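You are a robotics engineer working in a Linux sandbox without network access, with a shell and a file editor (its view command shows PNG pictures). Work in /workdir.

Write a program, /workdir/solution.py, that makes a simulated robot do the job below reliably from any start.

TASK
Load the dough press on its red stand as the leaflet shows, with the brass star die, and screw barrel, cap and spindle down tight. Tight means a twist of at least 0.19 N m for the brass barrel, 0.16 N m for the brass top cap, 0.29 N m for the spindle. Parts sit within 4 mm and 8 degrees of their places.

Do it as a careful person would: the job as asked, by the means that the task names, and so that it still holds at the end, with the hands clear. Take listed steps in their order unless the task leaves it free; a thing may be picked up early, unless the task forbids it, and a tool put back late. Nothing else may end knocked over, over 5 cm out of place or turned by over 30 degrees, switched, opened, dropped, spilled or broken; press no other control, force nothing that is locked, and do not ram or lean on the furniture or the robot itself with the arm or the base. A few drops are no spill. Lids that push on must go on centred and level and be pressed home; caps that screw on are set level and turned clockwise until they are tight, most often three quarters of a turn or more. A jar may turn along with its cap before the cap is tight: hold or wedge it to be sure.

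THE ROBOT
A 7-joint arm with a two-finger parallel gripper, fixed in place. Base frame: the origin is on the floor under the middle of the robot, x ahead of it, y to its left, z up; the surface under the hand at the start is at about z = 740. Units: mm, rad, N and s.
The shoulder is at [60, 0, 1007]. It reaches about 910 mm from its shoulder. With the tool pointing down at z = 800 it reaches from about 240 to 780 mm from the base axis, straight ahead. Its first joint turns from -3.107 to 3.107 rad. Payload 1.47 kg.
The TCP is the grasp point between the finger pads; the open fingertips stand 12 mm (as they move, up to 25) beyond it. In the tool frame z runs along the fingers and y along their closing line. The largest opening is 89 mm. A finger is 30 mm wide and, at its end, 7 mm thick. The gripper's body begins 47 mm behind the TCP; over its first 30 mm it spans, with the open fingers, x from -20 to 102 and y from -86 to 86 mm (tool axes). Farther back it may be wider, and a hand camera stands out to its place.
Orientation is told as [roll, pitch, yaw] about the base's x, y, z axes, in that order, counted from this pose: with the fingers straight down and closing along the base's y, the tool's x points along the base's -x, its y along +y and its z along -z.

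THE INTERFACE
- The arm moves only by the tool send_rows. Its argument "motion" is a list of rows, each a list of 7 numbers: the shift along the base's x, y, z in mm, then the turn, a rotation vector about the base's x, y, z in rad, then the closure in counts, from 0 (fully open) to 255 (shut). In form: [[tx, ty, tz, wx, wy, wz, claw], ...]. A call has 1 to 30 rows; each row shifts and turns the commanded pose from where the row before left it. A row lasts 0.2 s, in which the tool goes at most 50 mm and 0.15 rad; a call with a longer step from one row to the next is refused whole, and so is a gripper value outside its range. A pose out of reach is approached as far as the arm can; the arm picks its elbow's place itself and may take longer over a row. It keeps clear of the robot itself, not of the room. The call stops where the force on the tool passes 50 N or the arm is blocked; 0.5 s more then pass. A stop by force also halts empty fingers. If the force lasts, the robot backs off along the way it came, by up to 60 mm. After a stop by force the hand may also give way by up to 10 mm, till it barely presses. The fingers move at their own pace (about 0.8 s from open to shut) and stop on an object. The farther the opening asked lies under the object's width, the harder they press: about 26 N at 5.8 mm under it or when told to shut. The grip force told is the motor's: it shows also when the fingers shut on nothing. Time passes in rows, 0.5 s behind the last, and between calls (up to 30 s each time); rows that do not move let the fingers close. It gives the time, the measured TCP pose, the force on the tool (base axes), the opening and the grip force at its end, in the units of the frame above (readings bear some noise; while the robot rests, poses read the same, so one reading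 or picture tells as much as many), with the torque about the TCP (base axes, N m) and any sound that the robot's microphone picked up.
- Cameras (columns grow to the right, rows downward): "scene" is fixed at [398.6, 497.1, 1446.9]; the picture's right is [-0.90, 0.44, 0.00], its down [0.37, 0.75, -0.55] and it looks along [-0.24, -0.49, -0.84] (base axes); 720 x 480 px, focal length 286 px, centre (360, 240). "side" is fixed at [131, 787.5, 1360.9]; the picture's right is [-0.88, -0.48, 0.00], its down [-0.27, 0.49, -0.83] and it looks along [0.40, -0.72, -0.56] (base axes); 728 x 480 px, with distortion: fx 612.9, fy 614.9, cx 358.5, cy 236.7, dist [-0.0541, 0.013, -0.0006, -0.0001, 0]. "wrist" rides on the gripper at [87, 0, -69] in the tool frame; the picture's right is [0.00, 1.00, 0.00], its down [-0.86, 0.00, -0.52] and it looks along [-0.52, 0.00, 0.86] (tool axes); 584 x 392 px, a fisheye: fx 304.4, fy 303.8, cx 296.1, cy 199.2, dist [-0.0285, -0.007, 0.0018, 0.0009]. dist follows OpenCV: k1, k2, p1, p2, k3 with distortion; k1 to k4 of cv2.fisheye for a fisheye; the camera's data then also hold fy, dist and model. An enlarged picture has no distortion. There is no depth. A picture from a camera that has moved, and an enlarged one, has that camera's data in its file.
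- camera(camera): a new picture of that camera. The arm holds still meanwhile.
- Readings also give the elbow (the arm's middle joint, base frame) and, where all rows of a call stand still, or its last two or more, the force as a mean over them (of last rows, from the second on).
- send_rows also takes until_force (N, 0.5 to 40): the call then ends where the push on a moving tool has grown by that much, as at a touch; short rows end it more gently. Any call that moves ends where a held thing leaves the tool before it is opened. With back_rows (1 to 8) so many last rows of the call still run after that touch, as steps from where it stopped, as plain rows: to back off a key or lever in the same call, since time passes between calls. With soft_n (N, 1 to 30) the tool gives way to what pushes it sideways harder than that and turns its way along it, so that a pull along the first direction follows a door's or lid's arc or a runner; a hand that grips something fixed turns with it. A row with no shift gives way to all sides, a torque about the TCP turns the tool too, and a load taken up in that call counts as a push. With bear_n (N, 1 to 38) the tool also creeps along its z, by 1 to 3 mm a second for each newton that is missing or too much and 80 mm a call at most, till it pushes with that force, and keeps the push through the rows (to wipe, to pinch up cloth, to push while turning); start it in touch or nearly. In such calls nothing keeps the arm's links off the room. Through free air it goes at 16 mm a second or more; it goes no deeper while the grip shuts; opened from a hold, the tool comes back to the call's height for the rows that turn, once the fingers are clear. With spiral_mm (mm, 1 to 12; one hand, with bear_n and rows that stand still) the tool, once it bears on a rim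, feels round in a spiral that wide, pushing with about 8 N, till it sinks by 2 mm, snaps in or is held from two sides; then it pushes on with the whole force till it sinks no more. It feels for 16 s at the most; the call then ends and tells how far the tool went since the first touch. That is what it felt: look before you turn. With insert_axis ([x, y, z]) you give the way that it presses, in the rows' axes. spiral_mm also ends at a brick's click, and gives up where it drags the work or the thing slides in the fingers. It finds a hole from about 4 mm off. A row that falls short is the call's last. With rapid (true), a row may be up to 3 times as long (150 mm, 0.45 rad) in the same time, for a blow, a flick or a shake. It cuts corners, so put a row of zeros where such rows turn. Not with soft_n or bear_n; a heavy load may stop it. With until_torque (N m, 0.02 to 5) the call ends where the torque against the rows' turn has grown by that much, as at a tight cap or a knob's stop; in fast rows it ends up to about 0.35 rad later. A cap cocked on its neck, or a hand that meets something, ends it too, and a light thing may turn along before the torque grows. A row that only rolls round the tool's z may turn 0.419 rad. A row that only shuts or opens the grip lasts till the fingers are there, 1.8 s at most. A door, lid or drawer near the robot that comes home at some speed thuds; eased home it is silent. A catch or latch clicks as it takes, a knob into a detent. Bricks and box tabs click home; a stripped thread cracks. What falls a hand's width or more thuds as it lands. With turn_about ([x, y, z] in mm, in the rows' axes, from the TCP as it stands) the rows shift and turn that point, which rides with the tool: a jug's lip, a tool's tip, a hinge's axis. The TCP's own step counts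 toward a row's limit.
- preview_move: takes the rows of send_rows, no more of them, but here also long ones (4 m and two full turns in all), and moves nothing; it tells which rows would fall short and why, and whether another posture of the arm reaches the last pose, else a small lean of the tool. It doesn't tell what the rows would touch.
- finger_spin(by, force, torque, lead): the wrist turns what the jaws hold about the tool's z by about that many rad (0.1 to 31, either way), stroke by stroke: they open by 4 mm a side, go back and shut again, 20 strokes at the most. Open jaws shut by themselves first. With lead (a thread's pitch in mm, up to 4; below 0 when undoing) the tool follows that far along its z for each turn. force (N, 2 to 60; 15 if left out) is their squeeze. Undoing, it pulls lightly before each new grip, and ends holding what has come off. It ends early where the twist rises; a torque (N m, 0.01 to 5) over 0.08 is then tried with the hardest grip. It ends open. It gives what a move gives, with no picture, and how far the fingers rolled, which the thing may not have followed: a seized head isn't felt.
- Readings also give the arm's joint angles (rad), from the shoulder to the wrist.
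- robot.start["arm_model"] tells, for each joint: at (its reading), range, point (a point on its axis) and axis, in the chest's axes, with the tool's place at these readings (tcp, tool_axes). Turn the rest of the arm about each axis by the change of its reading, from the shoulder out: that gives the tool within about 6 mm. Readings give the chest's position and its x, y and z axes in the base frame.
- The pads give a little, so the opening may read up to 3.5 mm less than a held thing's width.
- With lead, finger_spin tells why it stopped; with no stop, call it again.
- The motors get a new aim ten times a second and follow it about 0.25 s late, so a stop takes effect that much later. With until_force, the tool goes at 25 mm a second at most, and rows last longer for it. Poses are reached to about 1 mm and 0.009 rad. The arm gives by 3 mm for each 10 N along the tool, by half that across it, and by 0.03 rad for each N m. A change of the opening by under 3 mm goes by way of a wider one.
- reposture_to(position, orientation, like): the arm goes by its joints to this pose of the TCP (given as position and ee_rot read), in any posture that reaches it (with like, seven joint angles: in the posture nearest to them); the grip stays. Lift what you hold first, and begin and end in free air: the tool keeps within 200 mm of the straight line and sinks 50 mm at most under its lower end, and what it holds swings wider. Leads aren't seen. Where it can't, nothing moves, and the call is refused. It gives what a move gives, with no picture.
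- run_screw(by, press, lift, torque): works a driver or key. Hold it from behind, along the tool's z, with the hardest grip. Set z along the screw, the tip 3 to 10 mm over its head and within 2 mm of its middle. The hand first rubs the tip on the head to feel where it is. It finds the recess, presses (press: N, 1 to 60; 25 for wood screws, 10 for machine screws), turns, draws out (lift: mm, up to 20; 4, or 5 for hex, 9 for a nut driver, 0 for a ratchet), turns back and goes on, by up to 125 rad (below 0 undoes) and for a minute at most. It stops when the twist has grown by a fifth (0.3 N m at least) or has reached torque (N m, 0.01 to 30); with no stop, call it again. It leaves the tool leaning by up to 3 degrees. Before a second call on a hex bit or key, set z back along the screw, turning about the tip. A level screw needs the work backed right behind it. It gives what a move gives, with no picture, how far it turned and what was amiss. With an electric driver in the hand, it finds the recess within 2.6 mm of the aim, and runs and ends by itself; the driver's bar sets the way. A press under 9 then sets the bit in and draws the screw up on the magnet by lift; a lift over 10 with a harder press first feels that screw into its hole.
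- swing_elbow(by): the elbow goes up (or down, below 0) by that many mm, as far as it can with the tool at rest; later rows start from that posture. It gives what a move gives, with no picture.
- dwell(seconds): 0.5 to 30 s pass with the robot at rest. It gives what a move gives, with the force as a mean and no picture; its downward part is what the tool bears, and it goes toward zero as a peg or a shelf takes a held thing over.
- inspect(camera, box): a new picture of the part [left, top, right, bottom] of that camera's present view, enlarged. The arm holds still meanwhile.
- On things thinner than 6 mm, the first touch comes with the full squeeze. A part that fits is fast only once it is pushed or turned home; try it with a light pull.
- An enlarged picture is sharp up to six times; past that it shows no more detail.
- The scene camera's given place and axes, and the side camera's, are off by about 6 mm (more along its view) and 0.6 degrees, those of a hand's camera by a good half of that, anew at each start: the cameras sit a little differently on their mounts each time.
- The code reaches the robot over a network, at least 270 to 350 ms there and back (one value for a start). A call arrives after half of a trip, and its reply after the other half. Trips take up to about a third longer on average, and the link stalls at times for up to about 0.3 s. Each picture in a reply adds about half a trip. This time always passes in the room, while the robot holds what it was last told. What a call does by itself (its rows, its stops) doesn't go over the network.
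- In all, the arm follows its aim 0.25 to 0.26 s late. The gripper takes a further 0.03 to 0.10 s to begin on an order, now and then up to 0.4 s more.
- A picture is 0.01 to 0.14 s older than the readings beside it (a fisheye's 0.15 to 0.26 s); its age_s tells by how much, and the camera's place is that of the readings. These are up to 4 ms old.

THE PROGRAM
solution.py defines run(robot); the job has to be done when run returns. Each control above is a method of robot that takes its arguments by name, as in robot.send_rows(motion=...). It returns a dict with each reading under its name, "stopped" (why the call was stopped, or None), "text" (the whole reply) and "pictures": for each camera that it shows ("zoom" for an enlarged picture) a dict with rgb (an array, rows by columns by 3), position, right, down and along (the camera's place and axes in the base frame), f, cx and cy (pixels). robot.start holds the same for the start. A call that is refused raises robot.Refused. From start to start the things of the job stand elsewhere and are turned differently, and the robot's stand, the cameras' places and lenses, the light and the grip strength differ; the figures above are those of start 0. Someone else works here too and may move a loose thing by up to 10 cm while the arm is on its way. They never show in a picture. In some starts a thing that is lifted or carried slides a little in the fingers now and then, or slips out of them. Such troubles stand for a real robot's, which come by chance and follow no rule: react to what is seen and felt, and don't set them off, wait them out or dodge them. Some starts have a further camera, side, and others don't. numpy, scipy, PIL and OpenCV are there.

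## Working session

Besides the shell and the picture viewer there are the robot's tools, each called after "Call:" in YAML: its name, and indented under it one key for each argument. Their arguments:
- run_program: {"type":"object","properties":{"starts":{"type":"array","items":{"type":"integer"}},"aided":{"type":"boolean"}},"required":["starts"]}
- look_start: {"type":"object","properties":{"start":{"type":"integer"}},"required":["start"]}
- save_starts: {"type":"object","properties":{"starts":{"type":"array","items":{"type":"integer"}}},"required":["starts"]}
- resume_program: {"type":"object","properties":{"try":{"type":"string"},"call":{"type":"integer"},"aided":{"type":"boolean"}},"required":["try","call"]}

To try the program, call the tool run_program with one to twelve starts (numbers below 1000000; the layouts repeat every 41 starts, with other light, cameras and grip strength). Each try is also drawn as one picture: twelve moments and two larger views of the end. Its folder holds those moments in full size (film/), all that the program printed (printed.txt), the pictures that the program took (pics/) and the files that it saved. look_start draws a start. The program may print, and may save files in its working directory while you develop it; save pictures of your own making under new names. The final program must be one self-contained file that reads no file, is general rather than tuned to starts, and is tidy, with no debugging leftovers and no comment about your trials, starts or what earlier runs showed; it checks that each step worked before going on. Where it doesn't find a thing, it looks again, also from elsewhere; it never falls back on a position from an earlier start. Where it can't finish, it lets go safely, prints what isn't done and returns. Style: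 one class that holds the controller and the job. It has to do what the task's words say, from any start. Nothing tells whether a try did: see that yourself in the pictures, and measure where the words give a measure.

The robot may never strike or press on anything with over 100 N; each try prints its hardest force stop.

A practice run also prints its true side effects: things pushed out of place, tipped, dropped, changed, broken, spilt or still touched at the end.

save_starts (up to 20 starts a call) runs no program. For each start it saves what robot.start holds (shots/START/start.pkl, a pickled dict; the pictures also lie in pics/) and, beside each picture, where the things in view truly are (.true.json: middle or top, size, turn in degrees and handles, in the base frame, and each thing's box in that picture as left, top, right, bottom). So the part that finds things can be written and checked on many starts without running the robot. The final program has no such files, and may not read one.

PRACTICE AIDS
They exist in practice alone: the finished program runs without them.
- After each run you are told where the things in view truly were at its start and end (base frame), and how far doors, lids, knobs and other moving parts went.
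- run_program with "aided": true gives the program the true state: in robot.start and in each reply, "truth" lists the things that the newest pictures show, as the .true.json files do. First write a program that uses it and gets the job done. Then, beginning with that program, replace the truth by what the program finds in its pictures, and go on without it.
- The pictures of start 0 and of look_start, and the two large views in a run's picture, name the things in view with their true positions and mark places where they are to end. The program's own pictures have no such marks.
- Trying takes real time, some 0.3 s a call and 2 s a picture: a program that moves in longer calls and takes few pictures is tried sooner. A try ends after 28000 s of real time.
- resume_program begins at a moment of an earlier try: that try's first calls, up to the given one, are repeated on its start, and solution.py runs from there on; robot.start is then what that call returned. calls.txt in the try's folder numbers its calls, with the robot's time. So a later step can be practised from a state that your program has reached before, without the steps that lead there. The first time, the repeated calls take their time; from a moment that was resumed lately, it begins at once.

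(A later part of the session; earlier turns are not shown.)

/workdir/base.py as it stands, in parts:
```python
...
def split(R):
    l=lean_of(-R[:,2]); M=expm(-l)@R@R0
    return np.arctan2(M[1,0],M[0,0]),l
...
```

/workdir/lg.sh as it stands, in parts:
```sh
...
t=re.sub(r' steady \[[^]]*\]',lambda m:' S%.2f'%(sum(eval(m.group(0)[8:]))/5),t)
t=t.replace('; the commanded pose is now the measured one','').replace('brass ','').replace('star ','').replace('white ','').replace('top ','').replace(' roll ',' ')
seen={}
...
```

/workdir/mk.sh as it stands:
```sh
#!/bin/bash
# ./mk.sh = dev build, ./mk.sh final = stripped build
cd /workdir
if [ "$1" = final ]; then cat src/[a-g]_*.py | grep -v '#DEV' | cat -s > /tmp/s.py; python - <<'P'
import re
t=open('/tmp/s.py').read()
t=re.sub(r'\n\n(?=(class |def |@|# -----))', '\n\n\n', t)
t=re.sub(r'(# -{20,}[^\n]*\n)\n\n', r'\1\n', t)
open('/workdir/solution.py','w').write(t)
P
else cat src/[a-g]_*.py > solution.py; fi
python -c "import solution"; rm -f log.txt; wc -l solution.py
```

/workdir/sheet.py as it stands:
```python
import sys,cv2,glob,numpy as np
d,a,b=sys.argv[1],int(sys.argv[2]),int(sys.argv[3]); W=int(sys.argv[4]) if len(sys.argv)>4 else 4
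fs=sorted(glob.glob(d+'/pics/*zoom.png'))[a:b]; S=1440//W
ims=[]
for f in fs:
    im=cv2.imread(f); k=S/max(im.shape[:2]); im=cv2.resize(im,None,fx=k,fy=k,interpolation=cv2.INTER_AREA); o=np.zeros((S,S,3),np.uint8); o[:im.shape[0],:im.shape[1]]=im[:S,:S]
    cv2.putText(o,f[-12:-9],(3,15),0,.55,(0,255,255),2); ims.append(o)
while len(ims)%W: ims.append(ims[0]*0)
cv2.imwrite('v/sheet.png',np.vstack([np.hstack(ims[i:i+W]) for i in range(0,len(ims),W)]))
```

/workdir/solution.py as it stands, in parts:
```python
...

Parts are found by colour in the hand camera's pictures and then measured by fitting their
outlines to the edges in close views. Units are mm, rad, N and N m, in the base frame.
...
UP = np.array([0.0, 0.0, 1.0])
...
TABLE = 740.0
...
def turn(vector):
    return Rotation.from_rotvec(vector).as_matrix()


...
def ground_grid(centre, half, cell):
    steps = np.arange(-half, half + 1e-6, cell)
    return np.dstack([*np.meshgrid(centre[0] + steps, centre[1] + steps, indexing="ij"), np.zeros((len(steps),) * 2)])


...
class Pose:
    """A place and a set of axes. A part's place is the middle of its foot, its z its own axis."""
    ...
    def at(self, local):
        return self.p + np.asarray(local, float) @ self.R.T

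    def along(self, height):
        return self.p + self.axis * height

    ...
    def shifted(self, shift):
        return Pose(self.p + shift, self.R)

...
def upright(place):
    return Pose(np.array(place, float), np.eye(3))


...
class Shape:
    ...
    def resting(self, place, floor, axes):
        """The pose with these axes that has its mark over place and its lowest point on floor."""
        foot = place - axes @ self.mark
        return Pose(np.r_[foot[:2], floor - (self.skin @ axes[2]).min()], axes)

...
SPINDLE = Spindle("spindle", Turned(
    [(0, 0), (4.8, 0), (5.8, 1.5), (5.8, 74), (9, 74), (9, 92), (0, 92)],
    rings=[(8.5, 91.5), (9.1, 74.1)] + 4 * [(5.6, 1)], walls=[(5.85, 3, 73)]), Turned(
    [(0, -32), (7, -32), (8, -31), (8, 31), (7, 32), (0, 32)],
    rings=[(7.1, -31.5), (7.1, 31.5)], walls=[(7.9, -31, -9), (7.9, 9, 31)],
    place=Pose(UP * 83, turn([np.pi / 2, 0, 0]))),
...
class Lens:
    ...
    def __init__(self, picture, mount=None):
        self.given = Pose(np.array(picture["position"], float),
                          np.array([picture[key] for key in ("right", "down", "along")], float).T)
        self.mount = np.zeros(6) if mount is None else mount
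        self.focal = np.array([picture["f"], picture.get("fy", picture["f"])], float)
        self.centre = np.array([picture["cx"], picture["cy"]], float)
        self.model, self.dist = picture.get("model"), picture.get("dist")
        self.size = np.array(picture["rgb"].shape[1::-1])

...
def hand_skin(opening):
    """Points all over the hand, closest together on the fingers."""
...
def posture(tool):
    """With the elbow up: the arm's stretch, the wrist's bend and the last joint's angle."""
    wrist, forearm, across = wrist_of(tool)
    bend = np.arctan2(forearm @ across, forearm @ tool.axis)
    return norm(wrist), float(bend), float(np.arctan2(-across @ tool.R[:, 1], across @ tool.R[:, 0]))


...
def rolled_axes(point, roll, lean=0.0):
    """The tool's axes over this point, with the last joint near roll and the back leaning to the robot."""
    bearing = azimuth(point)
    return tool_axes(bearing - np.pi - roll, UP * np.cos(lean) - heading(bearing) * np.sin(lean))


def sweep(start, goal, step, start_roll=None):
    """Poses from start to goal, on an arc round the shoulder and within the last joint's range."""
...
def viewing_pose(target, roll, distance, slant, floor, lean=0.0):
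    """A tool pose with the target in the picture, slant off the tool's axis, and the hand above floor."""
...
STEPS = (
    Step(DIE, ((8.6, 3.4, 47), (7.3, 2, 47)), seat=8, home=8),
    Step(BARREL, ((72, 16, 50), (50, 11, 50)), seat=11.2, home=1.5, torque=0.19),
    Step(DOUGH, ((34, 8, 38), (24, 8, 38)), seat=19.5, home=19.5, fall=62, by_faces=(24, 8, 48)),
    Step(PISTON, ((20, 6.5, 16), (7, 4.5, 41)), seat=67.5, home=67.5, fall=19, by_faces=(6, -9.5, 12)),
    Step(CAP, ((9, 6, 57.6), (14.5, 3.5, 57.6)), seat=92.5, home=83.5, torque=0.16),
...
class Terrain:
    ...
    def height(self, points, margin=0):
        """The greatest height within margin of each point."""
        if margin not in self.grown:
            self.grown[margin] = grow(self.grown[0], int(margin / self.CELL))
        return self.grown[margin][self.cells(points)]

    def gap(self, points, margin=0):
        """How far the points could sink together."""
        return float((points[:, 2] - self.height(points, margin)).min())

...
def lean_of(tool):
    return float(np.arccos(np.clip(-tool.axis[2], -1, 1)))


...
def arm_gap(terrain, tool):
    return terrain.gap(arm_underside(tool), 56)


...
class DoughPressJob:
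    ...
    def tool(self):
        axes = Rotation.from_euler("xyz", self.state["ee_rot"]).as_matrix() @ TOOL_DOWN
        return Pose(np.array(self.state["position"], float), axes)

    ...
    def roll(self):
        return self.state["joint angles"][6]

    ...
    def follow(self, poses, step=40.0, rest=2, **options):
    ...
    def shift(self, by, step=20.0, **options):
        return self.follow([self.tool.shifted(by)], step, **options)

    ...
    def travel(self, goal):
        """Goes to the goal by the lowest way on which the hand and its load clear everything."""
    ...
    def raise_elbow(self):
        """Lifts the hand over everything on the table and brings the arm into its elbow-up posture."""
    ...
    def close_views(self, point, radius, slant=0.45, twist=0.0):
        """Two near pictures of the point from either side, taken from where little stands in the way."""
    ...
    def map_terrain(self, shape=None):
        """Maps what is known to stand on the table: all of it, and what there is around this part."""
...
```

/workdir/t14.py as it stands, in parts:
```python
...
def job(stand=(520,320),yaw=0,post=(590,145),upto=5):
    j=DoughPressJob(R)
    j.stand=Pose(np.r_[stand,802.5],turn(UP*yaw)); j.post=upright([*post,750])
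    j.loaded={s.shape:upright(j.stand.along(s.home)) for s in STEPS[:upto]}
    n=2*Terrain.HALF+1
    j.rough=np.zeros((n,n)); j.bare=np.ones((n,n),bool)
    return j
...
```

```bash
cd /workdir; sp(){ sed -n '/LOADED brass top cap/,$p' $1/log.txt | grep -v "^elbow\|TRUTH\|^thread\|^gripped\|^  " | sed 's/ spindle//; s/; the commanded pose is now the measured one//' | cut -c1-150; }; for s in 454 460; do echo == $s; sp runs/045_start$s; done; echo == 477; sp runs/045_start477 | head -105
```

```text
== 454
LOADED brass top cap 685.4 cpu 78 wall 545
examine [0.3 -0.8 -0.1 t2/0] [0.4 0.2 0.0 t0/0] sup 0.78 col 0.73
grasp hold 0.00 lean 0.00 open 78 via None crowd 0.0 risk 0.00 [563.     1.02  -0.09]
pregrasp [0.2 0.5 0.2 t0/0] 0.86 [0.4 0.5 0.5 t0/0] 0.83
INJECT 0.66 717.5
MISHAP the slipped out 723.0
on press [2.61 2.72 2.67] tilt 3.8 sup 0.21 col 0.00 [-65.1 13.1 191.4 t4/95]
on press [-1.23  1.23 -1.56] tilt 1.2 sup 0.21 col 0.06 [-68.9 11.6 187.1 t1/95]
examine [-69.3 10.9 187.2 t0/95] [-50.7 19.3 282.2 t175/95] sup 0.32 col 0.00
examine [1.3 0.7 -3.9 t89/95] [0.4 -0.6 -1.7 t93/95] sup 0.59 col 0.66
grasp hold 2.50 lean 0.09 open 23 via 1.53 crowd 1.0 risk 0.01 [587.41   0.99  -1.2 ]
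pregrasp [-0.3 -0.6 -2.3 t93/95] 0.52 [0.4 -0.6 -1.7 t93/95] 0.61
held tied 0.56 7.0 slid 0.59 6.9 -1.8 -> [-0.18 -0.39  8.01] 7.0 [4.0 1.5 4.7 t82/76]
held tied 0.79 6.4 slid 0.73 2.6 -5.3 -> [-0.67 -0.38  3.14] 6.4 [0.8 1.3 -1.0 t83/82]
held tied 0.74 1.2 level 0.80 -> [-0.74  0.27 -0.53] 0.9 [0.2 0.1 -1.4 t88/86]
set down 1.53 lean 0.15 [358.62   0.43   0.63] [424.3  312.35   0.  ]
set on short 8.2 [-196.55  274.82  -47.87] True [-0.3, 0.2, -1.4] 15.8
examine [5.7 1.2 8.1 t88/87] [0.4 0.2 -0.5 t87/87] sup 0.57 col 0.63
grasp hold 1.11 lean 0.48 open 78 via 0 crowd 0.0 risk 0.00 [352.06   0.34   1.29]
pregrasp [0.3 0.2 -0.0 t87/87] 0.87 [0.3 0.3 -0.1 t87/87] 0.78
held tied 0.86 0.1 level 0.88 -> [-0.09  0.26  0.29] 0.0 [0.4 -0.6 0.1 t0/0]
set down 0 lean 1.05 [627.6    1.67  -2.18] [424.3  312.35   0.  ]
set on short -0.0 [  70.28 -173.36  -52.16] True [0.3, -0.8, 1.6] 64.0
examine [0.7 -0.1 0.0 t0/0] [0.8 0.5 0.5 t0/0] sup 0.86 col 0.48
examine [0.6 -0.4 0.2 t1/0] [0.5 0.5 0.2 t0/0] sup 0.78 col 0.50
examine [0.7 -0.0 0.6 t0/0] [0.8 0.4 0.3 t0/0] sup 0.85 col 0.48
propped [[672.5789462868743, -53.015823698149056, 835.0], [711.5789462868743, -53.015823698149056, 830.0], [702.5789462868743, -23.015823698149056, 75
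examine [0.9 0.4 -0.0 t0/0] [0.6 0.6 0.0 t0/0] sup 0.85 col 0.48
examine [-69.7 173.3 148.8 t0/0] [-56.1 204.2 197.0 t90/0] sup 0.38 col 0.00
== 460
LOADED brass top cap 747.1 cpu 78 wall 588
examine [1.3 0.7 -0.5 t1/0] [0.8 0.1 -0.3 t0/0] sup 0.80 col 0.73
grasp hold 0.00 lean 0.00 open 78 via None crowd 0.0 risk 0.00 [486.17   0.87   0.3 ]
pregrasp [0.9 0.4 0.4 t0/0] 0.87 [0.8 0.4 0.3 t0/0] 0.80
INJECT 0.57 781.5
MISHAP the slipped out 787.7
on press [-0.15  0.18  1.79] tilt 2.0 sup 0.17 col 0.00 [-188.7 102.3 195.2 t2/87]
on press [4.03 1.49 0.04] tilt 1.7 sup 0.20 col 0.00 [-184.5 103.6 193.5 t2/87]
examine [-188.1 102.2 192.2 t0/87] [-173.5 138.0 218.8 t90/87] sup 0.30 col 0.04
examine [1.6 -0.8 -1.7 t87/87] [1.7 -1.6 0.4 t87/87] sup 0.68 col 0.80
grasp hold 1.20 lean 0.07 open 36 via 1.53 crowd 0.0 risk 0.00 [594.98   0.91  -0.35]
pregrasp [2.3 -1.1 1.5 t87/87] 0.54 [1.8 -1.6 0.3 t87/87] 0.68
held tied 0.76 0.9 level 0.70 -> [-0.66  0.02 -0.27] 0.9 [-0.1 -0.4 0.5 t88/89]
set down 1.53 lean 0.06 [431.72   0.66  -2.28] [324.42 400.13   0.  ]
set on short 1.8 [-112.64   80.26  -54.17] True [0.2, 0.2, -0.2] 11.4
examine [-0.2 0.4 1.6 t88/87] [0.0 -0.1 -0.8 t88/87] sup 0.62 col 0.79
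grasp hold 1.11 lean 0.74 open 78 via 0 crowd 0.0 risk 0.00 [365.8    0.66   2.41]
pregrasp [-0.0 -0.1 -0.1 t88/87] 0.75 [0.1 -0.1 -0.7 t88/87] 0.73
STOP stopped in row 9: the held thing left the tool 969.3 [584.0, 124.2, 899.9] [-0.1, -0.7, 0.1]
MISHAP the slipped out 969.3
examine [1.0 2.2 39.7 t0/0] [4.0 6.7 4.3 t10/0] sup 0.26 col 0.73
examine [1.1 -0.5 -0.4 t1/0] [0.3 -0.6 -0.3 t0/0] sup 0.78 col 0.72
grasp hold 0.00 lean 0.00 open 78 via None crowd 0.0 risk 0.00 [485.28   0.87  -0.48]
pregrasp [0.7 -0.3 0.3 t0/0] 0.86 [0.3 -0.6 -0.3 t0/0] 0.82
INJECT 0.59 1049.9
MISHAP the slipped out 1054.7
on press [ 0.68 -1.83  7.29] tilt 1.5 sup 0.26 col 0.00 [-33.9 27.3 192.7 t1/87]
on press [-1.7   1.52 -1.17] tilt 2.2 sup 0.17 col 0.00 [-36.3 30.7 184.2 t2/87]
examine [-34.3 29.4 184.2 t0/87] [-38.8 68.7 139.7 t91/87] sup 0.32 col 0.07
propped [[571.675738659861, 326.4208186417771, 755.0], [556.675738659861, 260.4208186417771, 755.0], [568.675738659861, 302.4208186417771, 830.0]] 0.6
examine [-1.6 -0.2 -3.1 t91/87] [-2.7 1.2 5.5 t101/87] sup 0.70 col 0.83
MISHAP the fingers can't get at the 1241.2
examine [-2.7 1.2 5.5 t101/87] [-8.9 72.0 4.9 t95/87] sup 0.76 col 0.82
MISHAP the fingers can't get at the 1276.7
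examine [-8.9 72.0 4.9 t95/87] [-1.0 -0.5 1.3 t81/87] sup 0.85 col 0.89
== 477
LOADED brass top cap 829.6 cpu 86 wall 630
examine [0.4 0.5 0.1 t1/0] [0.4 0.1 -0.0 t0/0] sup 0.78 col 0.73
grasp hold 0.00 lean 0.17 open 78 via None crowd 0.0 risk 0.00 [601.72   0.94  -0.27]
pregrasp [0.3 -0.5 -0.1 t0/0] 0.83 [0.5 -0.2 0.5 t0/0] 0.80
INJECT 0.50 863.2
MISHAP the slipped out 868.4
on press [2.46 4.33 0.25] tilt 2.4 sup 0.24 col 0.06 [-169.3 41.4 184.2 t2/87]
on press [-1.86  1.83  4.55] tilt 2.5 sup 0.24 col 0.03 [-173.6 38.9 188.5 t3/87]
examine [-169.2 35.5 182.7 t0/87] [-136.0 48.3 244.4 t178/87] sup 0.29 col 0.04
examine [1.4 0.8 -2.4 t86/87] [0.1 0.3 -2.9 t83/87] sup 0.63 col 0.63
grasp hold 0.19 lean 0.40 open 78 via 0 crowd 1.0 risk 0.00 [634.32   1.12  -1.42]
pregrasp [-0.0 0.9 -2.5 t83/87] 0.61 [0.2 0.3 -2.9 t83/87] 0.66
held tied 0.61 5.9 slid 0.66 5.6 -4.1 -> [-0.27  0.   -1.61] 5.9 [-4.3 3.7 2.7 t6/7]
held tied 0.65 0.1 slid 0.72 0.3 -3.2 -> [-3.18 -0.15  3.25] 0.3 [-4.7 4.9 -3.0 t0/11]
held tied 0.70 0.1 level 0.71 -> [-0.11 -0.1  -0.23] 0.0 [-4.3 4.5 -1.9 t0/11]
set down 0 lean 0.95 [616.23   1.27  -1.97] [515.22 152.06   0.  ]
set on short 37.6 [173.68 -74.07 -14.85] True [0.7, 0.5, -0.1] 64.4
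spiral short 31.7 [177.38 -74.97 -20.75] stopped in row 2: it sank and bears again, or is held from two sides
MISHAP the doesn't go into its post 1018.3
STOP stopped in row 6: the held thing left the tool 1022.7 [672.2, 361.2, 900.8] [-0.8, -0.6, 0.1]
MISHAP the slipped out 1022.7
examine [-20.3 68.9 79.0 t0/86] [-54.1 49.9 161.7 t178/86] sup 0.34 col 0.11
examine [0.8 -0.8 0.0 t87/86] [0.3 -0.4 0.3 t86/86] sup 0.62 col 0.64
grasp hold 0.79 lean 0.08 open 78 via 1.53 crowd 0.3 risk 0.00 [611.97   1.03   1.44]
pregrasp [1.5 -1.9 2.2 t86/86] 0.64 [0.4 -0.3 0.3 t86/86] 0.63
held tied 0.43 5.2 slid 0.64 25.7 -3.4 -> [-3.42 -0.14  1.2 ] 25.7 [-2.5 -7.4 -17.6 t62/88]
held tied 0.68 0.1 slid 0.70 5.4 0.3 level 0.67 -> [-0.04  0.1   0.28] 0.0 [-0.1 0.8 -18.6 t87/113]
set down 1.53 lean 0.41 [375.44   0.45  -1.77] [515.22 152.06   0.  ]
set on short -0.3 [  42.2  -220.08  -57.13] True [-1.2, -1.8, -0.6] 64.0
examine [-2.7 -12.3 -0.6 t87/87] [0.2 -0.6 -4.1 t81/87] sup 0.52 col 0.76
grasp hold 0.51 lean 1.06 open 78 via 0 crowd 0.0 risk 0.00 [379.42   1.01  -2.71]
pregrasp [0.2 -1.1 -4.3 t81/87] 0.72 [0.2 -0.8 -4.4 t81/87] 0.61
held tied 0.87 6.4 -> [-0.09 -0.04  0.15] 6.4 [-0.1 -0.0 0.4 t7/6]
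held tied 0.86 0.1 level 0.86 -> [-0.25  0.05 -0.44] 0.0 [-0.3 0.0 1.0 t0/0]
set down 0 lean 0.46 [626.4    1.21  -1.47] [515.22 152.06   0.  ]
set on short 41.1 [173.03 -73.56 -11.46] True [-0.2, 0.8, 0.4] 64.0
spiral short 0.9 [174.71 -73.48 -51.53] stopped in row 2: it sank and bears again, or is held from two sides
examine [-0.1 -0.2 0.9 t0/0] [0.4 -0.6 0.2 t0/0] sup 0.82 col 0.60
grasp hold 0.19 lean 0.17 open 78 via None crowd 0.0 risk 0.00 [636.26   1.26   1.45]
pregrasp [0.4 -0.3 0.2 t0/0] 0.84 [0.4 -0.4 0.4 t0/0] 0.85
INJECT 0.58 1255.1
MISHAP the slipped out 1263.5
on press [-1.3  -2.97  7.22] tilt 3.9 sup 0.22 col 0.01 [-132.1 -84.9 201.2 t4/87]
on press [-2.64  0.56  0.02] tilt 1.4 sup 0.21 col 0.01 [-133.4 -81.4 194.0 t1/87]
examine [-129.8 -81.3 192.7 t0/87] [-97.8 -66.6 262.2 t177/87] sup 0.28 col 0.01
examine [0.8 0.1 -2.2 t86/87] [0.9 -0.3 -0.2 t86/87] sup 0.57 col 0.71
grasp hold 1.71 lean 0.85 open 36 via 1.53 crowd 0.0 risk 1.26 [632.97   0.96  -1.64]
pregrasp [1.1 0.0 -2.0 t86/87] 0.72 [1.1 -0.4 -0.7 t86/87] 0.62
held tied 0.76 0.6 level 0.64 -> [ 0.11 -0.04 -0.57] 0.6 [1.1 -0.2 -0.5 t88/89]
set down 1.53 lean 0.84 [594.43   1.68  -2.68] [515.22 152.06   0.  ]
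set on short 0.0 [  93.51 -343.39  -56.48] True [0.2, 0.7, -0.9] 11.5
examine [1.0 -0.3 -0.1 t88/87] [0.1 0.2 0.0 t88/87] sup 0.62 col 0.72
grasp hold 1.11 lean 0.49 open 78 via 0 crowd 0.0 risk 0.00 [355.74   0.34  -1.3 ]
pregrasp [-0.5 0.1 0.7 t88/87] 0.83 [-0.0 -0.1 0.4 t88/87] 0.74
held tied 0.84 0.1 level 0.86 -> [-0.19  0.22  0.09] 0.0 [0.3 -0.4 0.0 t0/0]
set down 0 lean 1.05 [619.6    1.32  -2.03] [515.22 152.06   0.  ]
set on short -0.8 [174.67 -71.94 -52.81] True [-0.5, 0.1, 0.3] 64.1
examine [1.2 -1.2 -0.4 t1/0] [0.5 -0.4 0.3 t0/0] sup 0.77 col 0.66
grasp hold 0.00 lean 0.17 open 78 via None crowd 0.0 risk 0.00 [636.22   1.26  -1.39]
pregrasp [0.7 -0.7 0.3 t0/0] 0.88 [0.6 -0.5 0.5 t0/0] 0.83
INJECT 0.99 1495.8
MISHAP the slipped out 1499.7
on press [-0.76  1.67 -0.85] tilt 4.4 sup 0.18 col 0.01 [71.5 326.7 193.1 t4/87]
on press [-2.62  0.18  0.7 ] tilt 1.4 sup 0.20 col 0.01 [69.6 325.2 194.6 t1/87]
examine [71.5 325.4 192.7 t0/87] [68.7 318.2 287.0 t163/87] sup 0.38 col 0.01
examine [0.1 -1.0 -0.4 t87/87] [-0.1 -0.1 -1.1 t87/87] sup 0.62 col 0.79
grasp hold 1.11 lean 0.47 open 78 via 0 crowd 0.0 risk 0.49 [461.4    1.16  -0.09]
pregrasp [0.9 -0.3 0.5 t87/87] 0.71 [-0.1 -0.3 -0.5 t87/87] 0.59
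STOP stopped in row 13: the held thing left the tool 1655.6 [561.0, 229.7, 856.2] [0.2, -0.4, -0.2]
MISHAP the slipped out 1655.6
examine [76.8 42.0 38.0 t0/87] [27.4 9.1 12.6 t88/87] sup 0.25 col 0.00
examine [0.5 -0.6 -2.0 t85/87] [0.2 0.6 -1.1 t87/87] sup 0.62 col 0.78
grasp hold 1.11 lean 0.47 open 78 via 0 crowd 0.0 risk 0.00 [547.64   1.33  -0.13]
pregrasp [1.1 0.4 0.2 t87/87] 0.69 [0.2 0.5 -0.6 t87/87] 0.64
held tied 0.84 1.7 level 0.70 -> [-0.46  0.16 -0.83] 1.7 [0.3 -1.2 1.0 t2/2]
held tied 0.78 0.2 level 0.80 -> [-0.34  0.51  0.21] 0.0 [1.1 -0.9 0.0 t0/1]
set down 0 lean 1.08 [619.95   1.34  -2.04] [379.22 292.06   0.  ]
set on short -0.3 [173.92 -70.96 -52.43] True [0.5, 0.6, 0.0] 64.1
examine [1.1 -1.0 0.0 t0/0] [0.5 -0.6 0.4 t0/0] sup 0.73 col 0.66
grasp hold 0.00 lean 0.17 open 78 via None crowd 0.0 risk 0.00 [635.5    1.25  -1.39]
pregrasp [0.6 -1.0 0.4 t0/0] 0.86 [0.5 -0.7 0.7 t0/0] 0.77
STOP stopped in row 12: the held thing left the tool 1780.5 [670.3, 378.7, 892.7] [0.0, -0.1, -0.3]
lift stop stopped in row 12: the held thing left the tool [ 1.33 -0.84 48.81] [0.0, -0.1, -0.3] 0.0
MISHAP the slipped out 1780.5
MISHAP the arm didn't get there (out of reach) 1785.6
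MISHAP the arm didn't get there (out of reach) 1788.8
MISHAP the arm didn't get there (out of reach) 1792.2
MISHAP the arm didn't get there (out of reach) 1796.3
MISHAP the arm didn't get there (out of reach) 1801.1
MISHAP the arm didn't get there (out of reach) 1805.8
MISHAP the arm didn't get there (out of reach) 1809.8
MISHAP the arm didn't get there (out of reach) 1813.8
MISHAP the arm didn't get there (out of reach) 1818.0
MISHAP the arm didn't get there (out of reach) 1821.6
MISHAP the arm didn't get there (out of reach) 1825.2
MISHAP the arm didn't get there (out of reach) 1828.8
MISHAP the arm didn't get there (out of reach) 1832.9
MISHAP the arm didn't get there (out of reach) 1837.8
MISHAP the arm didn't get there (out of reach) 1842.8
MISHAP the arm didn't get there (out of reach) 1847.4
MISHAP the arm didn't get there (out of reach) 1851.1
MISHAP the arm didn't get there (out of reach) 1854.7
MISHAP the arm didn't get there (out of reach) 1858.4
MISHAP the arm didn't get there (out of reach) 1861.9
MISHAP the arm didn't get there (out of reach) 1866.2
```

```bash
cd /workdir; grep -n -A14 "1780.5 \[" runs/045_start477/log.txt | cut -c1-220; grep -B6 -A6 "out of reach" runs/045_start464/log.txt | cut -c1-220; python sheet.py runs/045_start460 -16 9999
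```

```text
162:STOP stopped in row 12: the held thing left the tool; the commanded pose is now the measured one 1780.5 [670.3, 378.7, 892.7] [0.0, -0.1, -0.3]
163-lift stop stopped in row 12: the held thing left the tool; the commanded pose is now the measured one [ 1.33 -0.84 48.81] [0.0, -0.1, -0.3] 0.0
164-MISHAP the spindle slipped out 1780.5
165-MISHAP the arm didn't get there (out of reach) 1785.6
166-MISHAP the arm didn't get there (out of reach) 1788.8
167-MISHAP the arm didn't get there (out of reach) 1792.2
168-MISHAP the arm didn't get there (out of reach) 1796.3
169-MISHAP the arm didn't get there (out of reach) 1801.1
170-MISHAP the arm didn't get there (out of reach) 1805.8
171-MISHAP the arm didn't get there (out of reach) 1809.8
172-MISHAP the arm didn't get there (out of reach) 1813.8
173-MISHAP the arm didn't get there (out of reach) 1818.0
174-MISHAP the arm didn't get there (out of reach) 1821.6
175-MISHAP the arm didn't get there (out of reach) 1825.2
176-MISHAP the arm didn't get there (out of reach) 1828.8
grasp hold 1.11 lean 0.49 open 78 via 0 crowd 0.0 risk 0.00 [583.42   0.66   1.42]
pregrasp [-0.0 -1.0 -0.3 t88/87] 0.67 [0.2 -0.9 -0.4 t88/87] 0.75
gripped 64.0 [ 1.01 -0.13  1.62] [0.0, -0.2, 0.3] [ 0.84  0.95 -0.14  1.32 -0.47  0.62  1.36]
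held tied 0.72 0.2 level 0.73 -> [ 0.02  0.11 -0.63] 0.0 [0.7 -0.2 0.4 t0/0]
set down spindle 0 lean 1.05 [631.88   2.14   0.39] [304.23 413.24   0.  ]
set on short 0.4 [ -15.17 -183.64  -52.03] False [-0.2, 0.2, 2.8] 64.0
MISHAP the arm didn't get there (out of reach) 987.6
MISHAP the arm didn't get there (out of reach) 989.9
examine spindle [1.0 -0.5 0.4 t0/0] [0.7 -0.6 0.2 t0/0] sup 0.81 col 0.73
grasp hold 0.00 lean 0.00 open 78 via None crowd 0.0 risk 0.00 [397.75   0.75   0.55]
pregrasp [0.7 -0.4 0.8 t0/0] 0.82 [0.7 -0.4 0.7 t0/0] 0.81
gripped 63.8 [-0.28  0.57 -0.39] [0.0, 0.2, -0.2] [ 0.02  0.17  0.29  2.23 -0.07  0.75  0.61]
INJECT spindle 0.91 1023.0
MISHAP the spindle slipped out 1029.2
```

View /workdir/v/sheet.png

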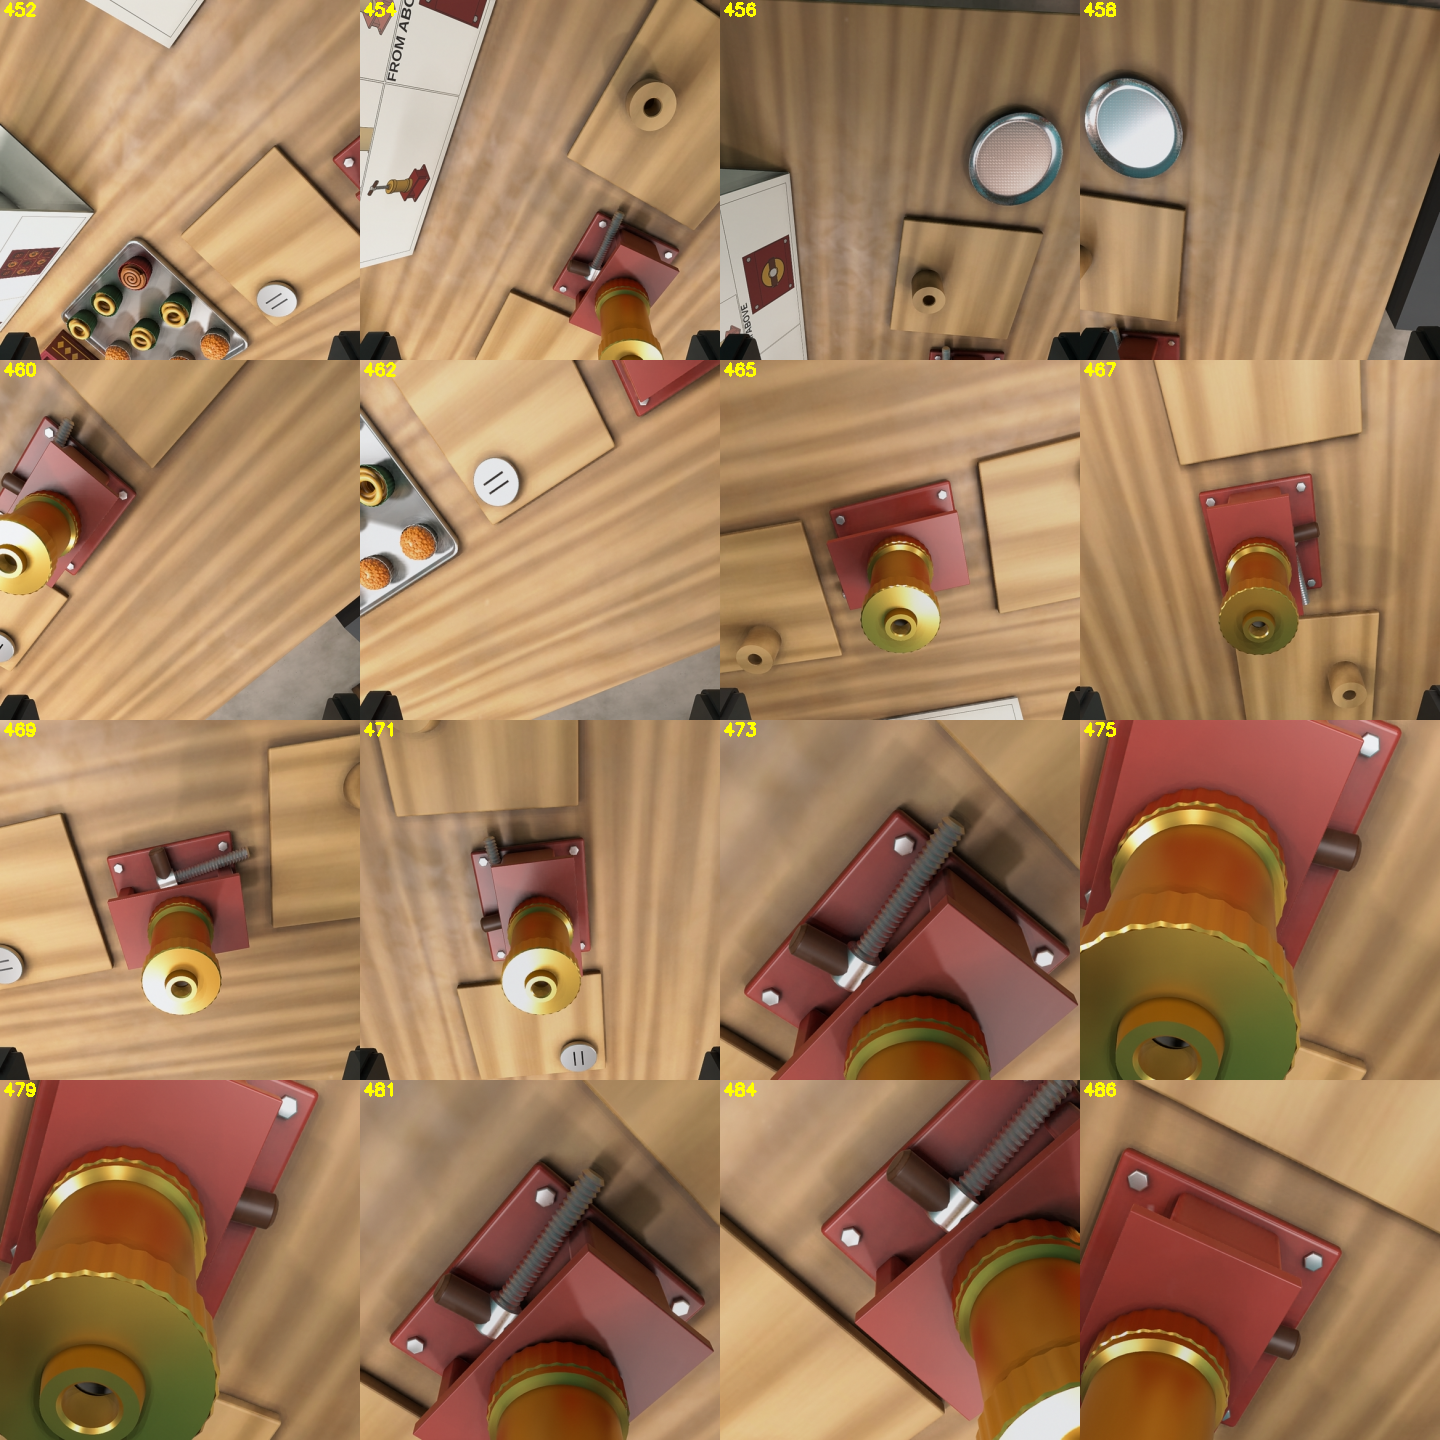

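```bash
cd /workdir; ./mk.sh >/dev/null; cat > t20.py <<'P'
import numpy as np,solution as S
from solution import *
from t14 import job
np.set_printoptions(suppress=True,precision=2)
j=job((495,453),np.pi/4,post=(668,380))
j.loose[SPINDLE]=SPINDLE.resting(np.array([670,379,880.]),790,np.eye(3)); j.map_terrain(SPINDLE)
point=j.loose[SPINDLE].at(SPINDLE.middle)
floor = np.clip(j.terrain.height(ground_grid(point, 70, 5)).max() + 20, TABLE + 115, TABLE + 280); print(floor)
for roll in (-2.1,-1.4,-.7,.7,1.4,2.1):
    p=viewing_pose(point,roll,190,.45,floor); print(roll,p and (p.p,round(lean_of(p),2),np.array(posture(p))))
start=Pose(np.array([665,375,932.]),rolled_axes(np.array([665,375,932.]),-1.39,.17)); print(posture(start))
goal=viewing_pose(point,-1.4,190,.45,floor)
body=hand_skin(40)
for pose in sweep(start,goal,45,-1.39):
    need=max(10 - j.terrain.gap(pose.at(body), 16), -arm_gap(j.terrain, pose),0); print(pose.p,np.array(posture(pose)),need,np.array(posture(pose.shifted(UP*need))))
P
python t20.py; grep -n -B2 -A14 "1780.5" runs/045_start477/calls.txt; grep -c . runs/045_start477/calls.txt
```

```text
902.0
-2.1 (array([656.59, 366.24, 936.49]), 0.2, array([597.34,   1.05,  -2.11]))
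-1.4 (array([654.42, 364.27, 935.9 ]), 0.2, array([594.41,   1.04,  -1.41]))
-0.7 (array([660.01, 369.49, 937.24]), 0.1, array([627.4 ,   1.29,  -0.7 ]))
0.7 (array([657.05, 374.26, 937.24]), 0.1, array([627.4 ,   1.29,   0.7 ]))
1.4 (array([649.89, 371.56, 935.9 ]), 0.2, array([594.41,   1.04,   1.41]))
2.1 (array([652.62, 372.63, 936.49]), 0.2, array([597.34,   1.05,   2.11]))
(615.1023165978917, 1.1393689263851743, -1.3900000000000001)
[665. 375. 932.] [615.1    1.14  -1.39] 0 [615.1    1.14  -1.39]
[654.42 364.27 935.9 ] [594.41   1.04  -1.41] 0 [594.41   1.04  -1.41]
618-618 1774.4 s send_rows
619-619 1776.3 s send_rows
620:620 1780.5 s send_rows
621-621 1781.9 s send_rows
622-622 1783.9 s send_rows
623-623 1785.6 s send_rows
624-624 1787.4 s send_rows
625-625 1788.8 s send_rows
626-626 1790.7 s send_rows
627-627 1792.2 s send_rows
628-628 1794.1 s send_rows
629-629 1796.3 s send_rows
630-630 1798.9 s send_rows
631-631 1801.1 s send_rows
632-632 1803.7 s send_rows
633-633 1805.8 s send_rows
634-634 1808.3 s send_rows
703
```

View /workdir/runs/045_start477/film.png

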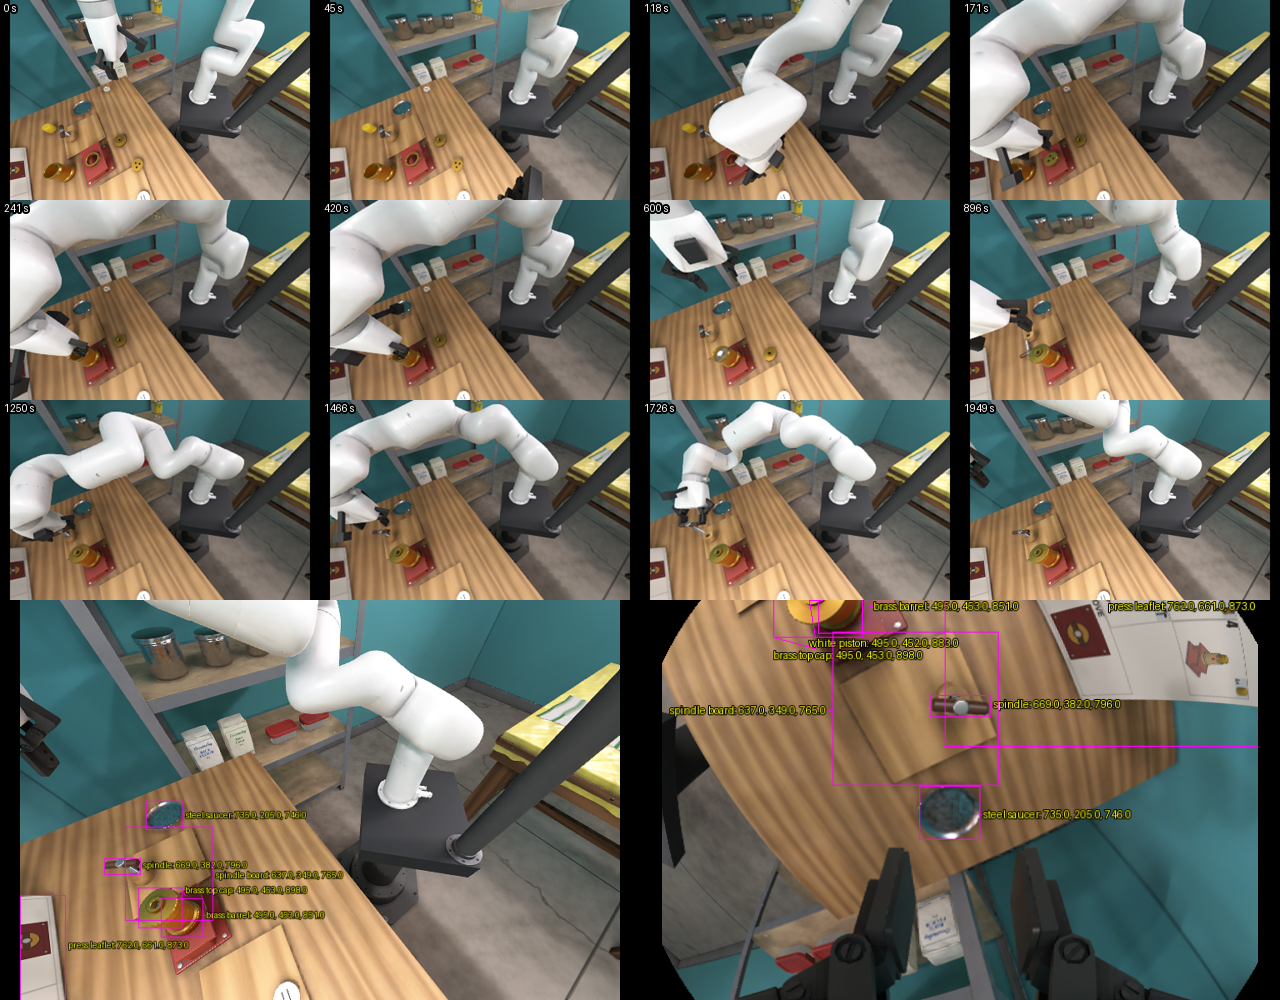

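```bash
cd /workdir; ./mk.sh; cat >> solution.py <<'P'


class Dbg(DoughPressJob):
    def send(self, rows, **o):
        r = super().send(rows, **o)
        print(np.sum(rows, 0).round(2), '->', self.state['position'], self.state['joint angles'], np.round(posture(self.tool), 2), self.state['stopped'], '|', self.state['text'][:150].replace('\n', ';'))
        return r
    def run(self):
        print(self.state['position'], self.state['joint angles'], np.round(posture(self.tool), 2), self.state['text'][:200])
        self.claw = 140.0
        self.stand = Pose(np.array([495, 453, 802.5]), turn(UP * np.pi / 4)); self.post = upright([668, 380, 750])
        self.loaded = {s.shape: upright(self.stand.along(s.home)) for s in STEPS[:5]}
        self.loose[SPINDLE] = SPINDLE.resting(np.array([670, 379, 880.]), 790, np.eye(3)); self.map_terrain(SPINDLE)
        self.zoom = lambda *a: None
        for k in range(3):
            self.shift(-self.tool.axis * 40)
            try:
                self.close_views(self.loose[SPINDLE].at(SPINDLE.middle), 75)
            except Mishap as m:
                print(m)


def run(robot):
    np.set_printoptions(suppress=True, precision=2, linewidth=200)
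    robot.start.setdefault('pictures', {})['scene'] = {'position': [0, 0, 0]}
    Dbg(robot).run()
P
```

```text
1756 solution.py
```

Call:
resume_program:
  try: "045_start477"
  call: 621

```text
start 477: the program ran to its end; ended at 1798 s after 11 calls; force stops 1, the hardest at 59 N; side effects: none; picture: runs/046_start477/film.png
truly, at the start (base frame, mm): brass star die middle [329.0, 435.0, 756.0], turned 0.0 degrees; dough roll middle [807.0, 357.0, 764.0], turned 17.0 degrees; white piston middle [664.0, 41.0, 753.0], turned -114.0 degrees; brass barrel middle [603.0, 512.0, 787.0], turned -72.0 degrees; brass top cap middle [443.0, 350.0, 752.0], turned 15.0 degrees; spindle middle [668.0, 378.0, 796.0], turned -45.0 degrees; spindle board middle [636.0, 346.0, 765.0], turned -45.0 degrees; steel saucer middle [735.0, 205.0, 746.0], turned 135.0 degrees
truly, at the end (base frame, mm): brass star die middle [495.0, 453.0, 816.0], turned -19.0 degrees; dough roll middle [494.0, 453.0, 846.0], turned 29.0 degrees; white piston middle [495.0, 452.0, 883.0], turned -62.0 degrees; brass barrel middle [495.0, 453.0, 851.0], turned -101.0 degrees; brass top cap middle [495.0, 453.0, 898.0], turned 12.0 degrees; spindle middle [606.0, 501.0, 748.0], turned 169.0 degrees; spindle board middle [686.0, 402.0, 765.0], turned -62.0 degrees; steel saucer middle [735.0, 205.0, 746.0], turned 135.0 degrees; press leaflet middle [762.0, 661.0, 873.0], turned -39.0 degrees; die board middle [342.0, 532.0, 745.0], turned -52.0 degrees; steel ribbon die middle [276.0, 535.0, 755.0], turned -52.0 degrees
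 935.9];ee_rot: [0.197, 0.036, -1.181];wrist_force: [0.0, 0.7, 0.4];mean force: [-0.12, 0.04, -0.28];wrist_torque: [
[  0.    0.  174.1   0.    0.    0. ] -> [652.3, 365.6, 1082.3] [0.372, 1.155, 2.059, 0.361, -1.916, 1.932, -1.225] [647.72   1.58  -1.4 ] None | t: 1769.4;position: [652.3, 365.6, 1082.3];ee_rot: [0.195, 0.039, -1.182];wrist_force: [0.0, 0.2, -0.3];wrist_torque: [0.0, -0.01, 0.01];opening: 39.8
[ 206.49  135.96 -174.1     0.36   -0.01   -2.94] -> [649.5, 371.4, 935.9] [0.702, 0.691, -0.213, 1.22, 0.157, 1.051, 1.326] [595.32   1.05   1.4 ] None | t: 1779.3;position: [649.5, 371.4, 935.9];ee_rot: [-0.192, 0.033, 2.297];wrist_force: [0.2, 0.5, 0.1];mean force: [0.36, 0.05, -0.02];wrist_torque: [-
[-6.57 -4.1  39.24  0.    0.    0.  ] -> [643.0, 367.6, 974.7] [0.703, 0.639, -0.216, 1.194, 0.147, 1.124, 1.332] [598.51   1.12   1.4 ] None | t: 1781.0;position: [643.0, 367.6, 974.7];ee_rot: [-0.196, 0.034, 2.297];wrist_force: [-0.3, 0.2, 0.6];mean force: [-0.39, 0.01, -0.03];wrist_torque: 
[  6.89   3.96 -38.8    0.    -0.    -0.  ] -> [649.5, 371.1, 933.9] [0.698, 0.688, -0.208, 1.23, 0.154, 1.038, 1.326] [593.61   1.03   1.4 ] None | t: 1782.9;position: [649.5, 371.1, 933.9];ee_rot: [-0.196, 0.034, 2.297];wrist_force: [-0.1, -0.6, 1.0];mean force: [0.2, 0.09, -0.53];wrist_torque: [
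[ 4.92 -6.83  2.   -0.47 -0.29  2.74] -> [654.5, 365.9, 937.9] [0.361, 0.7, 0.295, 1.213, -0.222, 1.058, -1.292] [595.89   1.05  -1.4 ] None | t: 1788.8;position: [654.5, 365.9, 937.9];ee_rot: [0.197, 0.033, -1.187];wrist_force: [-0.7, 0.1, -0.1];mean force: [0.39, 0.06, 0.16];wrist_torque: [
[-6.77 -4.13 39.2   0.    0.    0.  ] -> [647.7, 361.3, 976.7] [0.356, 0.651, 0.304, 1.182, -0.208, 1.136, -1.299] [599.83   1.13  -1.4 ] None | t: 1790.5;position: [647.7, 361.3, 976.7];ee_rot: [0.196, 0.033, -1.186];wrist_force: [-0.1, 0.8, -0.7];mean force: [-0.3, -0.08, -0.15];wrist_torque:
[  6.72   2.97 -40.8    0.    -0.     0.  ] -> [654.8, 364.2, 935.5] [0.358, 0.7, 0.297, 1.222, -0.222, 1.049, -1.292] [594.65   1.04  -1.4 ] None | t: 1792.5;position: [654.8, 364.2, 935.5];ee_rot: [0.197, 0.033, -1.187];wrist_force: [0.0, -0.3, 0.1];mean force: [-0.07, 0.26, -0.33];wrist_torque: 
[-4.91  7.36  0.4   0.47  0.29 -2.74] -> [649.6, 373.0, 936.0] [0.705, 0.689, -0.216, 1.227, 0.161, 1.038, 1.325] [593.93   1.03   1.4 ] None | t: 1798.2;position: [649.6, 373.0, 936.0];ee_rot: [-0.201, 0.035, 2.299];wrist_force: [-0.3, -0.5, 0.1];mean force: [-0.09, 0.23, -0.08];wrist_torque:
```

```bash
cd /workdir; cut -c1-260 runs/046_start477/printed.txt | head -8; cat runs/046_start477/log.txt; grep "^elbow" runs/045_start477/log.txt | tail -5; grep -c "^elbow" runs/045_start477/log.txt;  sed -n 150,162p runs/045_start477/log.txt | cut -c1-200
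```

```text
[773.7, 265.3, 944.1] [-0.117, 1.726, 2.44, 0.572, -1.403, 1.501, -3.032] [645.61   1.4    2.77] t: 1759.7
position: [773.7, 265.3, 944.1]
ee_rot: [1.047, -0.222, 0.135]
wrist_force: [0.5, 0.4, 0.0]
mean force: [0.15, 0.15, 0.28]
wrist_torque: [0.01, 0.0, 0.0]
opening: 39.8
grip_force: 0.1
elbow [354.8, 34.7, 1031.6] [-0.04  1.57  2.07  1.16 -1.89  1.84 -0.93] -> [83.5, 15.1, 1303.8] [ 0.57 -0.09 -0.02  1.73  0.    1.5  -1.57] None [512.23   1.5   -1.57]
elbow [228.7, -114.6, 1220.3] [-0.8   0.64  0.83  2.31  1.35  0.61 -2.7 ] -> [235.1, -32.2, 1246.4] [-0.27  0.47  0.27  2.3   1.54  0.9  -2.74] None [375.06   1.01  -2.68]
1
examine spindle [0.5 -0.6 -2.0 t85/87] [0.2 0.6 -1.1 t87/87] sup 0.62 col 0.78
grasp hold 1.11 lean 0.47 open 78 via 0 crowd 0.0 risk 0.00 [547.64   1.33  -0.13]
pregrasp [1.1 0.4 0.2 t87/87] 0.69 [0.2 0.5 -0.6 t87/87] 0.64
gripped 64.1 [-0.07 -0.4   1.15] [1.2, -0.8, 0.0] [ 0.89  0.82 -0.56  1.54  0.35  1.37 -0.38]
held tied 0.84 1.7 level 0.70 -> [-0.46  0.16 -0.83] 1.7 [0.3 -1.2 1.0 t2/2]
held tied 0.78 0.2 level 0.80 -> [-0.34  0.51  0.21] 0.0 [1.1 -0.9 0.0 t0/1]
set down spindle 0 lean 1.08 [619.95   1.34  -2.04] [379.22 292.06   0.  ]
set on short -0.3 [173.92 -70.96 -52.43] True [0.5, 0.6, 0.0] 64.1
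examine spindle [1.1 -1.0 0.0 t0/0] [0.5 -0.6 0.4 t0/0] sup 0.73 col 0.66
grasp hold 0.00 lean 0.17 open 78 via None crowd 0.0 risk 0.00 [635.5    1.25  -1.39]
pregrasp [0.6 -1.0 0.4 t0/0] 0.86 [0.5 -0.7 0.7 t0/0] 0.77
gripped 64.2 [ 0.63 -1.04 -0.19] [-0.1, -0.5, 2.4] [ 0.64  1.08 -0.34  0.79  0.49  1.3  -1.49]
STOP stopped in row 12: the held thing left the tool; the commanded pose is now the measured one 1780.5 [670.3, 378.7, 892.7] [0.0, -0.1, -0.3]
```

```bash
cd /workdir; ./mk.sh; cat >> solution.py <<'P'


class Dbg(DoughPressJob):
    def say(self, tag):
        s = self.state
        print(tag, s['position'], s['joint angles'], np.round(posture(self.tool), 2), s['stopped'], [k for k in s if k not in KEYS], [l for l in s['text'].split('\n') if l.split(':')[0] not in KEYS])
    def run(self):
        self.raise_elbow()
        self.send([np.zeros(6)]*2); KEYS.update(self.state)
        goal = Pose(np.array([690., 0, 1050]), rolled_axes(np.array([690., 0, 1050]), -1.4, .1))
        self.travel(goal); self.say('at')
        self.shift([80, 0, 0]); self.say('out80')
        self.send([np.zeros(6)]*2); self.say('rest')
        self.shift([-40, 0, 0]); self.say('back40')
        self.follow([goal]); self.say('goal')
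        self.follow([goal]); self.say('goal')
        self.follow([goal.shifted([80, 0, 0]), goal.shifted([-30, 0, 0])]); self.say('out and back')
        self.follow([goal]); self.say('goal')
        self.follow([goal]); self.say('goal')
        for k in range(4):
            self.shift(-self.tool.axis * 40 + [30, 0, 0]); self.say('retreat')
        for k in range(4):
            self.follow([self.tool.shifted(UP * 5), goal]); self.say('goal')
KEYS = set()


def run(robot):
    np.set_printoptions(suppress=True, precision=2, linewidth=200)
    Dbg(robot).run()
P
```

```text
1756 solution.py
```

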